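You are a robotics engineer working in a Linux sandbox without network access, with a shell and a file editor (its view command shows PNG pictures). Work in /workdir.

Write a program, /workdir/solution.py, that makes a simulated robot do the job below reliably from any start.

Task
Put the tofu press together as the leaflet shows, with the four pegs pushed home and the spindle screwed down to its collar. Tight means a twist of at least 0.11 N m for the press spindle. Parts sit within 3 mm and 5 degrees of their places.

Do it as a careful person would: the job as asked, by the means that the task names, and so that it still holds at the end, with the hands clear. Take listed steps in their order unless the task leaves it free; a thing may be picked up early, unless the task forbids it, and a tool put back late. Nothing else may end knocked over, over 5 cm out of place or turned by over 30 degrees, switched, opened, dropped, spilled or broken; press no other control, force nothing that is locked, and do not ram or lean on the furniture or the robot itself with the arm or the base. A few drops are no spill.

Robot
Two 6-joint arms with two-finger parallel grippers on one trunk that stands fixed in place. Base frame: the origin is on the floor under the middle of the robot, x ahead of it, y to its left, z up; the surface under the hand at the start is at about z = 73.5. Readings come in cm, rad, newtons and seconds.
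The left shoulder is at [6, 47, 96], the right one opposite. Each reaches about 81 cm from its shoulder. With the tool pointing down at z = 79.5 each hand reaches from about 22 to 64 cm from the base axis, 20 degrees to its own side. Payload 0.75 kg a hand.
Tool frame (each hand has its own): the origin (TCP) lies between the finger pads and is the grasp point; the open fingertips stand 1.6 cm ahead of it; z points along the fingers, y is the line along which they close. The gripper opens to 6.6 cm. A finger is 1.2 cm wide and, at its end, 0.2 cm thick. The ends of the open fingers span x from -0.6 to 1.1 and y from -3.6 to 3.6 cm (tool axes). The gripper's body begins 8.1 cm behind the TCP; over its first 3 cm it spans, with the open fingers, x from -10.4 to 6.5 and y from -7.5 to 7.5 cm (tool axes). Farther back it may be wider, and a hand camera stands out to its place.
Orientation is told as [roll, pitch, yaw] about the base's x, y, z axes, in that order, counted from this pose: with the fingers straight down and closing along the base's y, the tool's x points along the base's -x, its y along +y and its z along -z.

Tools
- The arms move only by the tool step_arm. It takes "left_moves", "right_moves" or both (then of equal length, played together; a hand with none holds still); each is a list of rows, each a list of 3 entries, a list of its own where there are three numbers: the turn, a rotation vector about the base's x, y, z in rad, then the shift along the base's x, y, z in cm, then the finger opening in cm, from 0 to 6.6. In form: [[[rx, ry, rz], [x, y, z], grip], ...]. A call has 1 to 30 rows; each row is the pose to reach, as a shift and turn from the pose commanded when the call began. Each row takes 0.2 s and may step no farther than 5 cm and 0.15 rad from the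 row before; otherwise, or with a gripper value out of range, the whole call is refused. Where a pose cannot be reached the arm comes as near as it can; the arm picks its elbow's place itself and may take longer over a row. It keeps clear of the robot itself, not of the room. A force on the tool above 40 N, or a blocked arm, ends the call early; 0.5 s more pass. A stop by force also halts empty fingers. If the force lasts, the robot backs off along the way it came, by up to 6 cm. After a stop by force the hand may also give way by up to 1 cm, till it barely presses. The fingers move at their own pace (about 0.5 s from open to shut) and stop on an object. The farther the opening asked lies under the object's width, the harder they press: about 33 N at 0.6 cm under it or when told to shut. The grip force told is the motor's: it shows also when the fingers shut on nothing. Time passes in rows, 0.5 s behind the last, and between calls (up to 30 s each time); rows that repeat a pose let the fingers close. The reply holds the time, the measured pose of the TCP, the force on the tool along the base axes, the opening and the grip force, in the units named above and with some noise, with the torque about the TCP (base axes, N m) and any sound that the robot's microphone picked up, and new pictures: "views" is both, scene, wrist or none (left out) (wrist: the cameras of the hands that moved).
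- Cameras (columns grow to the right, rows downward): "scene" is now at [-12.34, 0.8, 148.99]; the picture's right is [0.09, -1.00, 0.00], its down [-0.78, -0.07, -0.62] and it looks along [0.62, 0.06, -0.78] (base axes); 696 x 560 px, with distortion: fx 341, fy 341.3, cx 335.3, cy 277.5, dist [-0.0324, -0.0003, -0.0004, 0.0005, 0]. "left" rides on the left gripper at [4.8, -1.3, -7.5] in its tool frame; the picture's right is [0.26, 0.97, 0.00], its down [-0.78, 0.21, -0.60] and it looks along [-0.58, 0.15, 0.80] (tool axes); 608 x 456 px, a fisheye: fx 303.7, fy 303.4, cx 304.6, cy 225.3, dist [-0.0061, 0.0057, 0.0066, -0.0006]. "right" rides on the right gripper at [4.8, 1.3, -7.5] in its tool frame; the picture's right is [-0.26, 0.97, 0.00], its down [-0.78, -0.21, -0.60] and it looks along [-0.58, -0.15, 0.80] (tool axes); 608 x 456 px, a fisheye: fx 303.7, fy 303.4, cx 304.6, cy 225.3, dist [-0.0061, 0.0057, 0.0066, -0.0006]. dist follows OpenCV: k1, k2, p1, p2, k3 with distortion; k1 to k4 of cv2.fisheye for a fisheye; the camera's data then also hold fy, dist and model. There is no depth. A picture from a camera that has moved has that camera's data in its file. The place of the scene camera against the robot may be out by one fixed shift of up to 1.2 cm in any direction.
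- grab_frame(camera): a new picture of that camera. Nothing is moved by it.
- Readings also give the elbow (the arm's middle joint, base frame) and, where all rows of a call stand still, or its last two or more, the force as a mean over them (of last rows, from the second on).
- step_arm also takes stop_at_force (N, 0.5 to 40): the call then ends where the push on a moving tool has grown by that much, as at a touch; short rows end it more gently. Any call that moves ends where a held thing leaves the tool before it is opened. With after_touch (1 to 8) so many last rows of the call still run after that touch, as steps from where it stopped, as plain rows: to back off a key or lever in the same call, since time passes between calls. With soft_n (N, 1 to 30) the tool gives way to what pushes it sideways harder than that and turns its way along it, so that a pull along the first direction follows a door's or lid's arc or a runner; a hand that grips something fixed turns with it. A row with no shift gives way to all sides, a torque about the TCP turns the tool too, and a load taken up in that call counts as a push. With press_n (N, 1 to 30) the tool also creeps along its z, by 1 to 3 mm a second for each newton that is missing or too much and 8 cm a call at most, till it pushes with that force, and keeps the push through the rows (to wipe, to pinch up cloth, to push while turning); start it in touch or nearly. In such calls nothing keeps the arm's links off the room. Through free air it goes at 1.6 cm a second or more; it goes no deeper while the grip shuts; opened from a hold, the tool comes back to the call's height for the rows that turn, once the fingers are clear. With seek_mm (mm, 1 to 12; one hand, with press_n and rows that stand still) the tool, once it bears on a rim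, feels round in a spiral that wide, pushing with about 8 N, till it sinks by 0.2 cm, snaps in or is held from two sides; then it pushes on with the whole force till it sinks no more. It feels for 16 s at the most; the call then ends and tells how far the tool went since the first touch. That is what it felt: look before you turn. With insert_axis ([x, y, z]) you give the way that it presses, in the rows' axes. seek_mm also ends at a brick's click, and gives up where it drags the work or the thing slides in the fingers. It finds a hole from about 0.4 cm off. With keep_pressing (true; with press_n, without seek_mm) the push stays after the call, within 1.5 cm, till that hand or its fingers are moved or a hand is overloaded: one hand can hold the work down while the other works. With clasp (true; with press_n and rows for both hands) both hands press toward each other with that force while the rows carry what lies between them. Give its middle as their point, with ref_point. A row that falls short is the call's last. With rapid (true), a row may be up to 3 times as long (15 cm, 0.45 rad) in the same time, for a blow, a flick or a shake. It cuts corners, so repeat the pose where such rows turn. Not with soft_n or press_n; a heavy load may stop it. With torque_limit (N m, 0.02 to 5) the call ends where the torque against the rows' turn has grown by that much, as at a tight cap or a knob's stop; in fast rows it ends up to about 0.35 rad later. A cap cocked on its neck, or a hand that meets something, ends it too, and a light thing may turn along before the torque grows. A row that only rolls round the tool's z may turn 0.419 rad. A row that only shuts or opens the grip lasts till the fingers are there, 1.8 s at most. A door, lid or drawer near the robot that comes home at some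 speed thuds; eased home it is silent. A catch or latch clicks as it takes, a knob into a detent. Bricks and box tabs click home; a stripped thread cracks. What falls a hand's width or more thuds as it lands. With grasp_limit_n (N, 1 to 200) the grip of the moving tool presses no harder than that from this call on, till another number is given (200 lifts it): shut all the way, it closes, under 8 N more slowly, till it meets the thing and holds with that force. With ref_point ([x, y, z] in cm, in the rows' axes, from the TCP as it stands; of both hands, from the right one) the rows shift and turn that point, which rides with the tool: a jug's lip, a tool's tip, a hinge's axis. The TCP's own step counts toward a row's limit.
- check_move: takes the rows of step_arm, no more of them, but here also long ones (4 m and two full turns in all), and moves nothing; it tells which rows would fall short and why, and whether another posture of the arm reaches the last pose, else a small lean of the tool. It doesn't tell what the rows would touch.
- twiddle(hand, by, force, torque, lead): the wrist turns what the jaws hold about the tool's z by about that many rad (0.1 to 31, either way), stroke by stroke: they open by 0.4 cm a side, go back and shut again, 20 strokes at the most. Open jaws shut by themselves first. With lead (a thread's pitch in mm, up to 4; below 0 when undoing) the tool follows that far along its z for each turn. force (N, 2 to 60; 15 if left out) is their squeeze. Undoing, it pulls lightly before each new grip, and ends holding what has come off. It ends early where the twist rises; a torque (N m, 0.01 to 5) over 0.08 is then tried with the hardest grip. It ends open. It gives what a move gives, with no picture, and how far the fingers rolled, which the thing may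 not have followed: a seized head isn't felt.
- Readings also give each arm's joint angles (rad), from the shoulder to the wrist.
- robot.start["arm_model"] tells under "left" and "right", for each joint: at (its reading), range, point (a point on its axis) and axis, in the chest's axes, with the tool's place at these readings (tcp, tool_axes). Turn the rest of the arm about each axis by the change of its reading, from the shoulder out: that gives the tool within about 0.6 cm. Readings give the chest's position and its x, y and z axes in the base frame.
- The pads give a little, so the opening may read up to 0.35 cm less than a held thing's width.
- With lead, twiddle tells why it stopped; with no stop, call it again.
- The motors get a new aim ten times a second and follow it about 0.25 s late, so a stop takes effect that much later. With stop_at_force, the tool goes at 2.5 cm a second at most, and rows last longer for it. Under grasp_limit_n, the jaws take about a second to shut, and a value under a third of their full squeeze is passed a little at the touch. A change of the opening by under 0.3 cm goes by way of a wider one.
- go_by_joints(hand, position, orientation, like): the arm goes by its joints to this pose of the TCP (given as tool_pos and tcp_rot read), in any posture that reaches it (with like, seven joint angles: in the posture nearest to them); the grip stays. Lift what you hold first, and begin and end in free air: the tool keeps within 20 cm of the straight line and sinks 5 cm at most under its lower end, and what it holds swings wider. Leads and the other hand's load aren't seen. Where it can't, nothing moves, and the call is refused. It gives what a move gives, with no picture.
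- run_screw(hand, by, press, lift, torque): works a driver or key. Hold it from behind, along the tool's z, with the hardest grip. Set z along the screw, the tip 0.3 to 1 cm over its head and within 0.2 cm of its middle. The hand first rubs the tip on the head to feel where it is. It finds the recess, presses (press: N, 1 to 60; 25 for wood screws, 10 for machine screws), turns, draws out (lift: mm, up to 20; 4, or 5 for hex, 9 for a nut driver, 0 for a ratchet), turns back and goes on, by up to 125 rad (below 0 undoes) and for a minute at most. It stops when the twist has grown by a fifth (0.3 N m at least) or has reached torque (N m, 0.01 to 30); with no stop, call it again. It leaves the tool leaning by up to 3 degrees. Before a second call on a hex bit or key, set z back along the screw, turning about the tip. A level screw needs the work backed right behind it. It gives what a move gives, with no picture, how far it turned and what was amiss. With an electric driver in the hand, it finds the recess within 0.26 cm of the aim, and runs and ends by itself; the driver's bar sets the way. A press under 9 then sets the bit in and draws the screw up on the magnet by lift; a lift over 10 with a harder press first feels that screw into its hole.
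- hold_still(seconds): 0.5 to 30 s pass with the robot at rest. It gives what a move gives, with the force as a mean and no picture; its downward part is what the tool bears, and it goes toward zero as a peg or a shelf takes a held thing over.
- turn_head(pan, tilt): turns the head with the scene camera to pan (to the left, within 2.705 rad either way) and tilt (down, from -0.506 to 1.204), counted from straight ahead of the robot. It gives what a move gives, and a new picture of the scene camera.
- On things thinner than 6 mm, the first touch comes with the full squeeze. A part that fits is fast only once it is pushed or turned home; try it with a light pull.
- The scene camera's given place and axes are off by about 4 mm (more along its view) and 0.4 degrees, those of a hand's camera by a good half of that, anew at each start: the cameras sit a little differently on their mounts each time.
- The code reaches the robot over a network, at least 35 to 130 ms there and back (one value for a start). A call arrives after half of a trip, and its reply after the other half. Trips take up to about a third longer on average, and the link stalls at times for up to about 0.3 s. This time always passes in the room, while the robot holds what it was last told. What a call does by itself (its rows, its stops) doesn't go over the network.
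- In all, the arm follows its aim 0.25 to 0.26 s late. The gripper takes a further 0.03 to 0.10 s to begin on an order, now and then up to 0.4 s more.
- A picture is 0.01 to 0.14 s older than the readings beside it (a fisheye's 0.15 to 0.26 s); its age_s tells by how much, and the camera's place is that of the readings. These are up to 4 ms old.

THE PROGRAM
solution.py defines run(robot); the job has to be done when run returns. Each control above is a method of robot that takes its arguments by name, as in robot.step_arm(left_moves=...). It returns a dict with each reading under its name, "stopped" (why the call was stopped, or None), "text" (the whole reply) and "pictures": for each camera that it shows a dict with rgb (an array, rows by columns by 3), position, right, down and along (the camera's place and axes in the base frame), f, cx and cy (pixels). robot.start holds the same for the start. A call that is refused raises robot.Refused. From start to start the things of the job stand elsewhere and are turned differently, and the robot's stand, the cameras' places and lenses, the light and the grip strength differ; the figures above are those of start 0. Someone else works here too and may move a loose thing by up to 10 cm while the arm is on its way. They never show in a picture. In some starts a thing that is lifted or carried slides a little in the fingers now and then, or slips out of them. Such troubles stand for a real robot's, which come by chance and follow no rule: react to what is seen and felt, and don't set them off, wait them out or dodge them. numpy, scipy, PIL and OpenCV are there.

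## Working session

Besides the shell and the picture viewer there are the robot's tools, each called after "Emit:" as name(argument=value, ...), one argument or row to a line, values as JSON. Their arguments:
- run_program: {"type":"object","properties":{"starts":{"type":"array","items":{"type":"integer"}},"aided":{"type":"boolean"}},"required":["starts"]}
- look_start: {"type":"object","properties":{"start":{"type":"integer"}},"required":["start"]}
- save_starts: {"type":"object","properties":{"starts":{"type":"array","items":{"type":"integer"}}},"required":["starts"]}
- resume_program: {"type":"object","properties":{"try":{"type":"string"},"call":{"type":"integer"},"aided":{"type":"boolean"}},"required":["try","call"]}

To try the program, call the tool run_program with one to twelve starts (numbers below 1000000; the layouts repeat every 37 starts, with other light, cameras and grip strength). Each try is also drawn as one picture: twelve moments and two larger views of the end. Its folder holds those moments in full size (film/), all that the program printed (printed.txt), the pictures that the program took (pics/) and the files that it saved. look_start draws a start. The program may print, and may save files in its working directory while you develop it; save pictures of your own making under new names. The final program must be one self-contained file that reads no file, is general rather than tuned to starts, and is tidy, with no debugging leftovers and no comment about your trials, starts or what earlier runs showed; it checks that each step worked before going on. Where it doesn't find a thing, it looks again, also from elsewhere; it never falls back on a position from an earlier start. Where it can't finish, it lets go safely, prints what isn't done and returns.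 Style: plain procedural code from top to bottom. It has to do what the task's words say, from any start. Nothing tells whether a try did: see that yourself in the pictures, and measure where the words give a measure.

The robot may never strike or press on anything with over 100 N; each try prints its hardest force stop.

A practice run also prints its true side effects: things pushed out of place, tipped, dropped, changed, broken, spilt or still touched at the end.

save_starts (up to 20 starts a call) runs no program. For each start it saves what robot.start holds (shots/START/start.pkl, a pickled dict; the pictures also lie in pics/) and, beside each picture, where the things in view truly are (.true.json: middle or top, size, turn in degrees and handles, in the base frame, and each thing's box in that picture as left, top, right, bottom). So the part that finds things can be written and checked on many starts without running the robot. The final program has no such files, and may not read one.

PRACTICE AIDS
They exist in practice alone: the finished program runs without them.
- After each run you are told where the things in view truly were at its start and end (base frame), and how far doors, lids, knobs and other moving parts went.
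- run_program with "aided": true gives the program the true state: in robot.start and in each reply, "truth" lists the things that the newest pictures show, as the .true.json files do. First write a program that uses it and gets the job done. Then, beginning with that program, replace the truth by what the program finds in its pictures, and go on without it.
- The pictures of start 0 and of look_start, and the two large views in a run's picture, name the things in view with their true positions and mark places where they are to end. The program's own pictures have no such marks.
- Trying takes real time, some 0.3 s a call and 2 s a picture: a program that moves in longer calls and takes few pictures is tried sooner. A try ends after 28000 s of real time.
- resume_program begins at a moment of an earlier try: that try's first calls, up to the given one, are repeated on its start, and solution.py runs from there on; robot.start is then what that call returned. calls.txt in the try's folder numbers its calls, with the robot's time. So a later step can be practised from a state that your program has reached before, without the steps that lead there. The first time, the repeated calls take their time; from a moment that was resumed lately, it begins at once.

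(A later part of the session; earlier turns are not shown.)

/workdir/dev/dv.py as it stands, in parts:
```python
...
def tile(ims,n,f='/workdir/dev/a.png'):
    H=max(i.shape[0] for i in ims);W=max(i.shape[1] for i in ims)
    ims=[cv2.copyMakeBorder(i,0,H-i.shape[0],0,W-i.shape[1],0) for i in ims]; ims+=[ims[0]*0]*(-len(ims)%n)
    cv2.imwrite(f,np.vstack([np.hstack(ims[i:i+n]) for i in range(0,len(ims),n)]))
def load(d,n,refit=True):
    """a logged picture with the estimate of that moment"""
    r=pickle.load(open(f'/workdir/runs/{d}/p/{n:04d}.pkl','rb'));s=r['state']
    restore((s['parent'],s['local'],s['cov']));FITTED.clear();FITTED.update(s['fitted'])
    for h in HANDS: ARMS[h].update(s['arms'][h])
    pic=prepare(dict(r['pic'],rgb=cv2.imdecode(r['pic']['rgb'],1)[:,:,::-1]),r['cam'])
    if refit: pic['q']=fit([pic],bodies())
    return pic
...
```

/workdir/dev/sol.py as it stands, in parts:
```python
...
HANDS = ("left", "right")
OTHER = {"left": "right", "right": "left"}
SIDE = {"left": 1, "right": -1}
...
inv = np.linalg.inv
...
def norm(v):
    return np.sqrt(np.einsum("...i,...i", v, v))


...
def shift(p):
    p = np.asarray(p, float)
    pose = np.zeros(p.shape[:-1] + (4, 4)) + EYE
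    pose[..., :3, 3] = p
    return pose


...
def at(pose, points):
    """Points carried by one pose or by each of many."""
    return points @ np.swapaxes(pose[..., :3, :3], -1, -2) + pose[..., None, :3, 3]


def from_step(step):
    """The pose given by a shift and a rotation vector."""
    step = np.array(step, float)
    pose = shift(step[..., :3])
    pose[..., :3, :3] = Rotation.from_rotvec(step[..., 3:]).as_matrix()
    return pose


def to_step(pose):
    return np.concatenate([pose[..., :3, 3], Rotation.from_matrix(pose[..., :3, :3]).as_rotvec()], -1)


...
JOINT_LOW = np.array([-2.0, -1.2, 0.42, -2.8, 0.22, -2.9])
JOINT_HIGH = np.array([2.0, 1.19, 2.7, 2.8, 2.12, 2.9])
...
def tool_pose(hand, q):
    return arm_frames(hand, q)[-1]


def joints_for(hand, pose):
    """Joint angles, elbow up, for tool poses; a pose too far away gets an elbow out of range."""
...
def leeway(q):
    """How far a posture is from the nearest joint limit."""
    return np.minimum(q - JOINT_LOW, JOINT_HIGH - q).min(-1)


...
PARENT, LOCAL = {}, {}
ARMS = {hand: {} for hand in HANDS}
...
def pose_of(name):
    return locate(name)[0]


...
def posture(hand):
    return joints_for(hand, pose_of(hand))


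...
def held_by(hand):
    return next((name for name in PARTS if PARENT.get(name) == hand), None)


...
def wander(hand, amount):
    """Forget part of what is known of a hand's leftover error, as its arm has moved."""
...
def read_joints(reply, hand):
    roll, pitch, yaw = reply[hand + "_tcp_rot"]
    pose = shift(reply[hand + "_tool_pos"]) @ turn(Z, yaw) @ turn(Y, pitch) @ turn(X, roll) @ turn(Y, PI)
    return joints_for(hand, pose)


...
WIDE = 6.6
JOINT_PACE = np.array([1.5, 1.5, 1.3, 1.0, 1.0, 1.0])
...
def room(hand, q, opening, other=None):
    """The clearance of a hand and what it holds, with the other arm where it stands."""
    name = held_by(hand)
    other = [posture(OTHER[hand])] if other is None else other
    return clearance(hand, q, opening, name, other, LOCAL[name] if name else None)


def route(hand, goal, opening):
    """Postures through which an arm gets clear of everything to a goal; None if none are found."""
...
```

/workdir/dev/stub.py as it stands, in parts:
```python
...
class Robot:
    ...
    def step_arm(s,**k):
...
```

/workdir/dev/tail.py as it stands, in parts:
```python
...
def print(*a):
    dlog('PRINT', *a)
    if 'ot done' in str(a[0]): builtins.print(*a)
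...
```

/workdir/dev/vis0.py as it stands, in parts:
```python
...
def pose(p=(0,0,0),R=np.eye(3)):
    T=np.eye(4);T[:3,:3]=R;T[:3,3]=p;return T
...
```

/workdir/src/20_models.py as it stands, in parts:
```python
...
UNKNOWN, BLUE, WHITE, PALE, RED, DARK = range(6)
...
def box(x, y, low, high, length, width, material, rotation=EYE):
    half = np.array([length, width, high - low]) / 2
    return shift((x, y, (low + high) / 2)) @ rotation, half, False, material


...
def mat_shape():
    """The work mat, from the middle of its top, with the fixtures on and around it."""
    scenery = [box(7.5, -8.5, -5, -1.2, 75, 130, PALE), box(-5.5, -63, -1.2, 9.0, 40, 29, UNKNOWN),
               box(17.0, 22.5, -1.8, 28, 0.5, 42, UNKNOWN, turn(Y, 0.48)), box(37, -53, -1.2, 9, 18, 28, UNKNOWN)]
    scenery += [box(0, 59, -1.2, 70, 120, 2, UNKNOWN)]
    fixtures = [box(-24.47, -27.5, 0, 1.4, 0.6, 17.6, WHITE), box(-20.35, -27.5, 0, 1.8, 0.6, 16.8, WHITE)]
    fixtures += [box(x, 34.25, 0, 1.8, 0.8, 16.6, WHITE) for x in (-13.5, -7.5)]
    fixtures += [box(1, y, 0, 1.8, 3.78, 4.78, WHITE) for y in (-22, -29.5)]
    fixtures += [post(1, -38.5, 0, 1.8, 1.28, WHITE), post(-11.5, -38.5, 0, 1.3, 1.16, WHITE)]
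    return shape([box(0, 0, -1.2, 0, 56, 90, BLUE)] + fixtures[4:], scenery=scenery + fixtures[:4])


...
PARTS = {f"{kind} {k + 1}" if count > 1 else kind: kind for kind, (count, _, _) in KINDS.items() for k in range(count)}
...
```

```bash
cd /workdir && ls runs/007_start0 | head -30; cat dev/dv.py; grep -h "push_in" runs/007_start7/log.txt | head -30 | cut -c1-190; free -m
```

```text
calls.pkl
calls.txt
ck_101.pkl
ck_146.pkl
ck_238.pkl
ck_25.pkl
ck_358.pkl
ck_534.pkl
end.pkl
film
film.png
log.txt
p
pics
printed.txt
solution.py
import os
os.environ['OPENBLAS_NUM_THREADS']='1'
import pickle,json,time,sys
import sol
from sol import *
np.set_printoptions(precision=3,suppress=True,linewidth=170)
KIND={'press bed':'bed','long mould side':'long side','short mould side':'short side','drain slat':'slat','press upright':'upright','locking peg':'peg','press lid':'lid','round pressure block':'block','press beam':'beam'}
def tpose(t):
    k=KIND[t['name']]; T=shift(t['centre'])@turn(Z,np.radians(t['yaw']))
    if k=='peg': return k,T@turn(X,PI/2)@shift((0,0,-3.4))
    return k,T@shift((0,0,-t['size'][2]/2))
def truth(s):
    T={}
    for c in ['scene','left','right']:
        for t in json.load(open(f'/workdir/shots/{s%37}/pics/000_{c}.true.json'))['things']: T[(t['name'],tuple(t['centre']))]=t
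    out={}
    for t in T.values():
        k,P=tpose(t); out[next(n for n in PARTS if PARTS[n]==k and n not in out)]=P
    o=np.mean([T[:2,3] for k,T in out.items() if 'long' in k],0)-[46,41.25]
    return {'mat':shift((56.5+o[0],2.5+o[1],74.7)),**out}
def draw(pic,names=None,k=2,gam=.75,balls=False):
    im=cv2.resize((255*(pic['rgb'][:,:,::-1]/255)**gam).astype(np.uint8),None,fx=k,fy=k,interpolation=cv2.INTER_CUBIC)
    e=expected_edges(pic,names or bodies())
    if balls:
        b=pic['balls']
        for c in b[b[:,2]>0]:
            a=unit(np.cross(c[:3],[1,.1,0]));d=unit(np.cross(c[:3],a));t=np.linspace(0,6.28,20)[:,None]
            cv2.polylines(im,[((project(pic,c[:3]+c[3]*(a*np.cos(t)+d*np.sin(t)))+.5)*k).astype(np.int32)],True,(255,120,0))
    for u,c in zip(e['pixels'],e['lone']):
        cv2.circle(im,tuple(np.round(((u+.5)*k-.5)*16).astype(int).tolist()),8,(0,255,0) if c else (0,255,255),-1,cv2.LINE_AA,4)
    return im
def tile(ims,n,f='/workdir/dev/a.png'):
    H=max(i.shape[0] for i in ims);W=max(i.shape[1] for i in ims)
    ims=[cv2.copyMakeBorder(i,0,H-i.shape[0],0,W-i.shape[1],0) for i in ims]; ims+=[ims[0]*0]*(-len(ims)%n)
    cv2.imwrite(f,np.vstack([np.hstack(ims[i:i+n]) for i in range(0,len(ims),n)]))
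def load(d,n,refit=True):
    """a logged picture with the estimate of that moment"""
    r=pickle.load(open(f'/workdir/runs/{d}/p/{n:04d}.pkl','rb'));s=r['state']
    restore((s['parent'],s['local'],s['cov']));FITTED.clear();FITTED.update(s['fitted'])
    for h in HANDS: ARMS[h].update(s['arms'][h])
    pic=prepare(dict(r['pic'],rgb=cv2.imdecode(r['pic']['rgb'],1)[:,:,::-1]),r['cam'])
    if refit: pic['q']=fit([pic],bodies())
    return pic
def pics(d): return sorted(int(f[:4]) for f in os.listdir(f'/workdir/runs/{d}/p'))
def wire(im,pic,name,k=2,first=1):
    b=model(name);V=inv(camera_pose(pic))@pose_of(name)
    for f,hf,rd in list(zip(b['frames'],b['half'],b['round']))[first:]:
        P=at(V@f,solid_edges(hf,rd)[0]);P=P[P[:,2]>1]
        for u in project(pic,P): cv2.circle(im,tuple(np.round(((u+.5)*k-.5)*16).astype(int).tolist()),8,(0,0,255),-1,cv2.LINE_AA,4)
    return im
def crop(im,pic,p,w,h,k=2):
    u=(project(pic,at(inv(camera_pose(pic)),np.array(p,float)[None]))[0]*k).astype(int);x,y=max(0,u[0]-w//2),max(0,u[1]-h//2);return im[y:y+h,x:x+w]
  53   82.0 push_in.glide r n1 e[ 0.06 -0.02  0.14] F[10.9, 8.4, -4.6] M[0.1, 0.01, 0.11] w1.95 mis[0.01 0.14 3.72][ 0.3  0.1 -0. ]
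  54   83.2 push_in.glide r n2 e[ 0.01 -0.03  0.03] F[-9.0, -9.0, 1.9] M[0.04, -0.1, -0.14] w1.95 mis[ 0.04 -0.02  3.31][-0.1 -0.  -0.2]
  55   84.1 push_in.glide r n1 e[ 0.01 -0.    0.32] F[-11.7, -13.1, 4.0] M[-0.22, 0.04, -0.07] w1.95 mis[-0.05  0.03  3.3 ][ 0.1  0.2 -0.2]
  59   86.7 push_in.glide r n3 e[-0.04 -0.01  0.19] F[-5.6, -4.6, 3.4] M[-0.09, -0.07, -0.06] w1.95 mis[ 0.   -0.06  2.36][-0.1  0.   0. ]
  60   88.1 push_in.glide r n3 e[ 0.05 -0.01  0.67] F[1.9, 2.0, 2.3] M[-0.21, 0.22, 0.13] w1.95 mis[-0.2   0.12  2.06][ 0.3  0.8 -0.2]
  92  110.7 push_in.glide r n1 e[-0.05 -0.04  0.1 ] F[-13.5, -13.6, 2.6] M[0.04, -0.04, -0.02] w1.95 mis[ 0.05 -0.    3.3 ][ 0.2 -0.  -0. ]
  93  111.9 push_in.glide r n2 e[-0.09  0.02  0.24] F[-12.1, -11.3, 2.6] M[-0.01, -0.07, -0.05] w1.95 mis[ 0.   -0.06  3.14][ 0.1 -0.1  0.1]
  97  114.4 push_in.glide r n3 e[-0.02  0.1   0.3 ] F[1.8, 1.5, 1.6] M[0.02, 0.01, 0.12] w1.95 mis[-0.16  0.07  2.4 ][0.3 0.2 0.1]
  98  115.8 push_in.glide r n3 e[-0.01  0.15  0.5 ] F[0.6, 0.2, 3.2] M[-0.08, 0.08, 0.12] w1.95 mis[-0.18  0.05  1.8 ][0.2 0.1 0. ]
  99  117.4 push_in.glide r n4 e[-0.01  0.02  0.23] F[3.4, 4.2, 1.0] M[-0.06, 0.04, 0.11] w1.95 mis[-0.05  0.06  0.73][0.3 0.1 0.1]
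 100  118.8 push_in.glide r n3 e[0.02 0.03 0.39] F[0.6, 1.8, 3.7] M[-0.16, 0.14, -0.03] w1.95 mis[-0.09  0.09  0.09][0.3 0.2 0.1]
 157  197.6 push_in.glide r n1 e[ 0.01 -0.02  0.05] F[1.1, 1.1, 3.7] M[-0.09, 0.05, -0.09] w2.91 mis[-0.    0.02  3.61][ 0.   0.1 -0. ]
 158  198.6 push_in.glide r n1 e[0.05 0.01 0.08] F[0.1, 0.5, 4.7] M[-0.1, 0.11, -0.04] w2.91 mis[-0.02  0.06  3.34][0.  0.1 0.1]
 159  199.6 push_in.glide r n1 e[0.1  0.02 0.36] F[-1.6, -0.6, 5.7] M[-0.19, 0.18, 0.0] w2.91 mis[-0.03  0.14  3.32][0.2 0.  0.1]
 163  202.3 push_in.glide r n4 e[ 0.13 -0.    0.16] F[2.4, 0.7, 4.2] M[-0.12, -0.09, -0.08] w2.91 mis[-0.03  0.19  2.32][0.4 0.2 0.3]
 164  203.7 push_in.glide r n3 e[0.14 0.02 0.17] F[1.7, 1.9, 4.5] M[-0.17, -0.04, -0.07] w2.91 mis[-0.05  0.2   1.53][0.4 0.2 0.3]
 165  205.1 push_in.glide r n3 e[ 0.1  -0.04  0.2 ] F[2.3, 1.0, 2.5] M[-0.15, -0.09, -0.05] w2.91 mis[-0.    0.16  0.76][0.4 0.2 0.1]
 166  206.5 push_in.glide r n3 e[ 0.13 -0.02  0.28] F[-3.9, -6.4, 3.6] M[-0.14, -0.15, -0.05] w2.91 mis[-0.02  0.2   0.04][0.5 0.2 0.2]
 167  207.5 push_in.glide r n1 e[ 0.13 -0.02  0.33] F[-2.2, -1.6, 4.3] M[-0.16, 0.01, -0.13] w2.91 mis[-0.02  0.2   0.04][0.5 0.2 0.2]
 254  303.2 push_in.glide l n1 e[-0.16  0.05 -0.25] F[-4.8, 5.8, 3.6] M[-0.1, 0.04, -0.03] w1.44 mis[ 0.17 -0.22  4.81][-0.1 -0.2 -0.4]
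 255  304.4 push_in.glide l n2 e[-0.29 -0.02 -0.29] F[-7.6, 8.1, 2.7] M[-0.06, -0.08, 0.07] w1.44 mis[ 0.29 -0.21  4.63][-0.2 -0.6 -0.3]
 256  305.6 push_in.glide l n2 e[-0.44 -0.09 -0.33] F[-8.5, 7.8, 5.3] M[-0.08, 0.01, -0.09] w1.44 mis[ 0.33 -0.18  4.48][-0.1 -0.3 -0.3]
 282  322.1 push_in.glide l n1 e[-0.14  0.13 -0.17] F[-5.9, 6.2, 3.2] M[0.06, 0.01, 0.05] w1.44 mis[ 0.08 -0.19  4.72][ 0.2 -0.4 -0.5]
 283  323.2 push_in.glide l n2 e[-0.12  0.1  -0.13] F[-5.6, 6.8, 3.5] M[-0.05, -0.06, -0.01] w1.44 mis[ 0.07 -0.2   4.4 ][-0.3 -0.4 -0.3]
 284  324.4 push_in.glide l n2 e[-0.11  0.08 -0.04] F[-5.4, 4.8, 4.0] M[0.05, 0.08, 0.12] w1.44 mis[ 0.01 -0.09  4.09][-0.1 -0.4 -0.3]
 288  326.9 push_in.glide l n3 e[-0.17  0.08 -0.1 ] F[-4.5, 6.8, 4.4] M[0.07, 0.07, 0.05] w1.44 mis[ 0.08 -0.12  3.35][ 0.1 -0.6 -0.5]
 289  328.3 push_in.glide l n3 e[-0.16  0.02 -0.11] F[-6.5, 6.1, 4.0] M[-0.12, 0.0, 0.02] w1.44 mis[ 0.12 -0.08  2.54][ 0.  -0.5 -0.2]
 290  329.7 push_in.glide l n3 e[-0.21 -0.03 -0.08] F[-6.8, 6.9, 5.6] M[0.04, -0.01, 0.0] w1.44 mis[ 0.13 -0.03  1.79][ 0.1 -0.5 -0.5]
 291  331.1 push_in.glide l n3 e[-0.11 -0.02 -0.05] F[-6.9, 5.9, 4.0] M[-0.03, -0.05, -0.04] w1.44 mis[ 0.09 -0.01  0.88][ 0.1 -0.4 -0.6]
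 292  332.5 push_in.glide l n3 e[-0.19  0.01 -0.01] F[-7.2, 6.5, 3.9] M[0.05, -0.02, 0.05] w1.44 mis[ 0.03 -0.01  0.17][ 0.  -0.2 -0.6]
               total        used        free      shared  buff/cache   available
Mem:            3984         328        3464          13         415        3655
Swap:              0           0           0
```

View /workdir/start0/pics/000_scene.png

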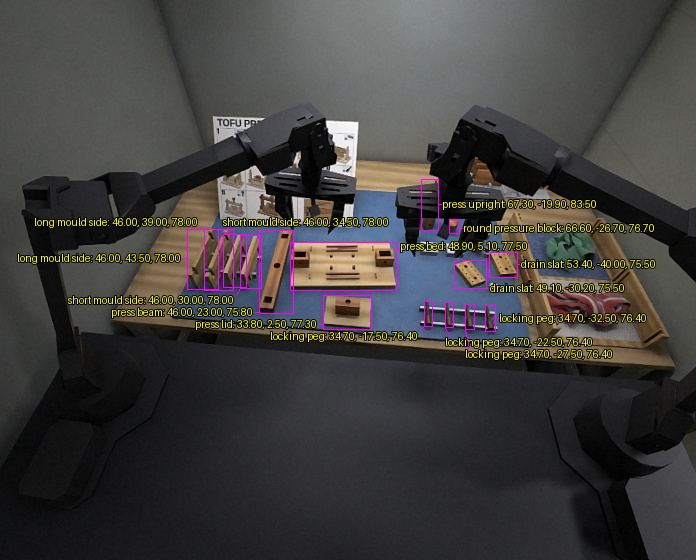

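```bash
cd /workdir && mkdir -p old && cp -r src old/src_$(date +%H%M) && cat > src/60_motion.py <<'EOF'
# ---------------------------------------------------------------- moving

# A joint stands off its command by a sag, plus a band of friction against the way it last moved.
SAG = np.array([0, -0.010, -0.003, 0, -0.002, 0])
BAND = np.array([0.004, 0.011, 0.008, 0.003, 0.002, 0.0045])
RUN_UP = 0.007
UP = np.array([0.0, 0.0, 1.0])


def begin_arms():
    for arm in ARMS.values():
        arm.update(command=arm["read"] + SAG, sag=SAG.copy(), way=np.zeros(6), grip=WIDE)


def take_readings(reply):
    """Bring the estimate up to a reply's readings, and notice a part that has left a hand."""
    for hand, arm in ARMS.items():
        read = read_joints(reply, hand)
        wander(hand, 1.5 * norm((read - arm["read"]) * JOINT_PACE))
        arm.update(read=read, width=reply[hand + "_grip_width"])
    for hand, arm in ARMS.items():
        name = held_by(hand)
        if name and arm["width"] < max(0.2, arm["holding"] - 1.6):
            del PARENT[name]
            raise RuntimeError(f"the {PARTS[name]} has slipped out of the {hand} hand")


def rows_for(hand, commands):
    """The rows of one call through joint commands."""
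    start, poses = tool_pose(hand, ARMS[hand]["command"]), tool_pose(hand, commands)
    turned = Rotation.from_matrix(poses[:, :3, :3] @ start[:3, :3].T).as_rotvec()
    return [[a, b, float(ARMS[hand]["grip"])] for a, b in zip(turned.tolist(), (poses - start)[:, :3, 3].tolist())]


def row_count(hand, start, end, stride, swing):
    """How many rows a straight move of the joints takes at a stride in cm and a swing in rad."""
    poses = tool_pose(hand, np.linspace(start, end, 9))
    steps = to_step(inv(poses[:-1]) @ poses[1:])
    return int(8 * max(norm(steps[:, :3]).max() / stride, norm(steps[:, 3:]).max() / swing)) + 1


def send(robot, commands, **options):
    """One call that takes each given hand through its joint commands."""
    reply = robot.step_arm(**{hand + "_moves": rows_for(hand, some) for hand, some in commands.items()}, **options)
    for hand, arm in ARMS.items():
        if reply["stopped"] or hand in commands and "out of reach" in reply["text"]:
            arm.update(command=read_joints(reply, hand), way=np.zeros(6))
        elif hand in commands:
            arm["command"] = commands[hand][-1]
    take_readings(reply)
    return reply


def follow(robot, hand, path, learning=0.8, **options):
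    """Move an arm through postures, a row each, leading every joint by its sag and its friction.

    In free air a share of what it misses by is learnt as sag. A move that may touch learns
    nothing, and tells whether it was stopped.
    """
    arm = ARMS[hand]
    last, way, commands = arm["read"], np.zeros(6), [arm["command"]]
    for wanted in np.array(path) - posture(hand) + arm["read"]:
        moves = np.abs(wanted - last) > 0.0012
        way, last = np.where(moves, np.sign(wanted - last), way), np.where(moves, wanted, last)
        command = np.clip(wanted + arm["sag"] + BAND * way, JOINT_LOW - 0.08, JOINT_HIGH + 0.03)
        commands += list(np.linspace(commands[-1], command, row_count(hand, commands[-1], command, 4.7, 0.14) + 1)[1:])
    for some in np.split(np.array(commands[1:]), range(30, len(commands) - 1, 30)):
        arm["way"] = way
        stopped = send(robot, {hand: some}, **options)["stopped"]
        if stopped and learning:
            raise RuntimeError(f"the {hand} arm was stopped: {stopped}")
        if stopped:
            return True
    arm["sag"] += learning * np.abs(arm["way"]) * (arm["command"] - arm["read"] - arm["sag"] - BAND * way)
    return False


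def glide(robot, hand, tool, stride=1.2, learning=0.5):
    """Move the tool straight to a pose."""
    start = pose_of(hand)
    step = to_step(inv(start) @ tool)
    count = int(max(norm(step[:3]), 10 * norm(step[3:])) / stride) + 1
    path = joints_for(hand, start @ from_step(np.outer(np.arange(1, count + 1) / count, step)))
    if leeway(path).min() < -0.1:
        raise RuntimeError(f"the {hand} arm cannot reach")
    return follow(robot, hand, path, learning)


def settle(robot, hand, tool, heading, within, points=((0, 0, 1), (0, 0, -3), (0, 3, 0))):
    """Come to a pose until given points of the tool are read to be there.

    Every attempt takes the same short run-up along the heading, so that all joints slide the same way.
    """
    q, points = joints_for(hand, tool), np.array(points)
    run_up = q - joints_for(hand, shift(-heading) @ tool)
    behind = q - np.copysign(np.maximum(np.abs(run_up), RUN_UP), run_up)
    if leeway(q) < -0.1:
        raise RuntimeError(f"the {hand} arm cannot reach")
    for attempt, learning in enumerate((0.85, 0.6, 0.4, 0.3)):
        if norm(at(pose_of(hand), points) - at(tool, points)).max() < within * (1 + attempt / 6):
            break
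        follow(robot, hand, [behind, behind, q], learning)


def rest(robot, hands=HANDS, rows=1):
    """Stand still, with each joint's command in the middle of its band of friction."""
    commands = {hand: np.tile(ARMS[hand]["command"] - BAND * ARMS[hand]["way"], (rows, 1)) for hand in hands}
    for hand in hands:
        ARMS[hand]["way"] = np.zeros(6)
    return send(robot, commands)["stopped"]


def set_grip(robot, hand, opening):
    ARMS[hand]["grip"] = opening
    if rest(robot, [hand], 2):
        rest(robot, [hand], 2)


def get_clear(robot, hand, ways):
    """Draw a hand and its load straight away from what is near, along the freest of the given ways."""
    distances = np.arange(0, 12.1, 0.5)
    tools = shift(np.multiply.outer(distances, ways)) @ pose_of(hand)
    q = joints_for(hand, tools)
    gaps = np.minimum(2, room(hand, q, ARMS[hand]["width"]))
    merit = gaps + np.cumsum(np.minimum(gaps - gaps[0].clip(max=0), 0) - 9 * (leeway(q) < -0.07), 0)
    k, way = np.unravel_index(np.argmax(merit - 0.03 * distances[:, None]), merit.shape)
    if k:
        glide(robot, hand, tools[k, way], learning=0)


def parking(hand):
    return np.array([-0.25 * SIDE[hand], -0.5, 1.7, 0, 1.7, 0])


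def travel(robot, hand, goal, opening=WIDE):
    """Take an arm to a posture by a clear route, sending the other away if it is in the way."""
    arm, other = ARMS[hand], OTHER[hand]
    if norm(goal - posture(hand)) < 0.01 and (held_by(hand) or arm["grip"] == opening):
        return
    size = arm["width"] if held_by(hand) else max(opening, arm["width"])
    crowded = not held_by(other) and room(hand, goal, size) < min(1.5, room(hand, goal, size, []))
    nodes = None if crowded else route(hand, goal, size)
    if nodes is None and not held_by(other) and norm(goal - parking(hand)) > 0:
        travel(robot, other, parking(other))
    for _ in range(2):
        nodes = route(hand, goal, size) if nodes is None else nodes
    if nodes is None:
        raise RuntimeError(f"the {hand} arm finds no clear way")
    path = [nodes[0]]
    for node in nodes[1:]:
        path += list(np.linspace(path[-1], node, row_count(hand, path[-1], node, 3.9, 0.125) + 1)[1:])
    if not held_by(hand):
        arm["grip"] = opening
    follow(robot, hand, [0.65 * path[0] + 0.35 * path[1], *path[1:-1], 0.3 * path[-2] + 0.7 * path[-1], path[-1]])


EOF
python - <<'EOF'
import re
p='/workdir/src/20_models.py';s=open(p).read()
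s=s.replace("box(-5.5, -63, -1.2, 9.0, 40, 29, UNKNOWN)","box(-5.5, -62.5, -1.2, 6.5, 41, 29, UNKNOWN)")
open(p,'w').write(s)
EOF
cat runs/007_start0/printed.txt | tail -5; ls runs; ls runs/007_start7; cd dev; python - <<'EOF'
import pickle
r=pickle.load(open('/workdir/runs/007_start7/p/0057.pkl','rb'));print(r['truth'][:2])
EOF
```

```text
Not done: right slat
003_start0
004_start0
005_start1
005_start2
005_start5
005_start6
006_start0
006_start2
006_start3
006_start5
007_start0
007_start10
007_start2
007_start7
008_start2
calls.pkl
calls.txt
ck_109.pkl
ck_176.pkl
ck_25.pkl
ck_302.pkl
ck_381.pkl
ck_459.pkl
end.pkl
film
film.png
log.txt
p
pics
printed.txt
solution.py
[{'name': 'press bed', 'centre': [48.0, 2.5, 77.5], 'size': [28.0, 16.0, 5.6], 'yaw': -90.0, 'tilt': 0, 'foot_top_z': [74.7, 80.3]}, {'name': 'long mould side', 'centre': [46.0, 43.5, 78.0], 'size': [17.2, 1.1, 6.0], 'yaw': 0.0, 'tilt': 0, 'foot_top_z': [75.0, 81.0]}]
```

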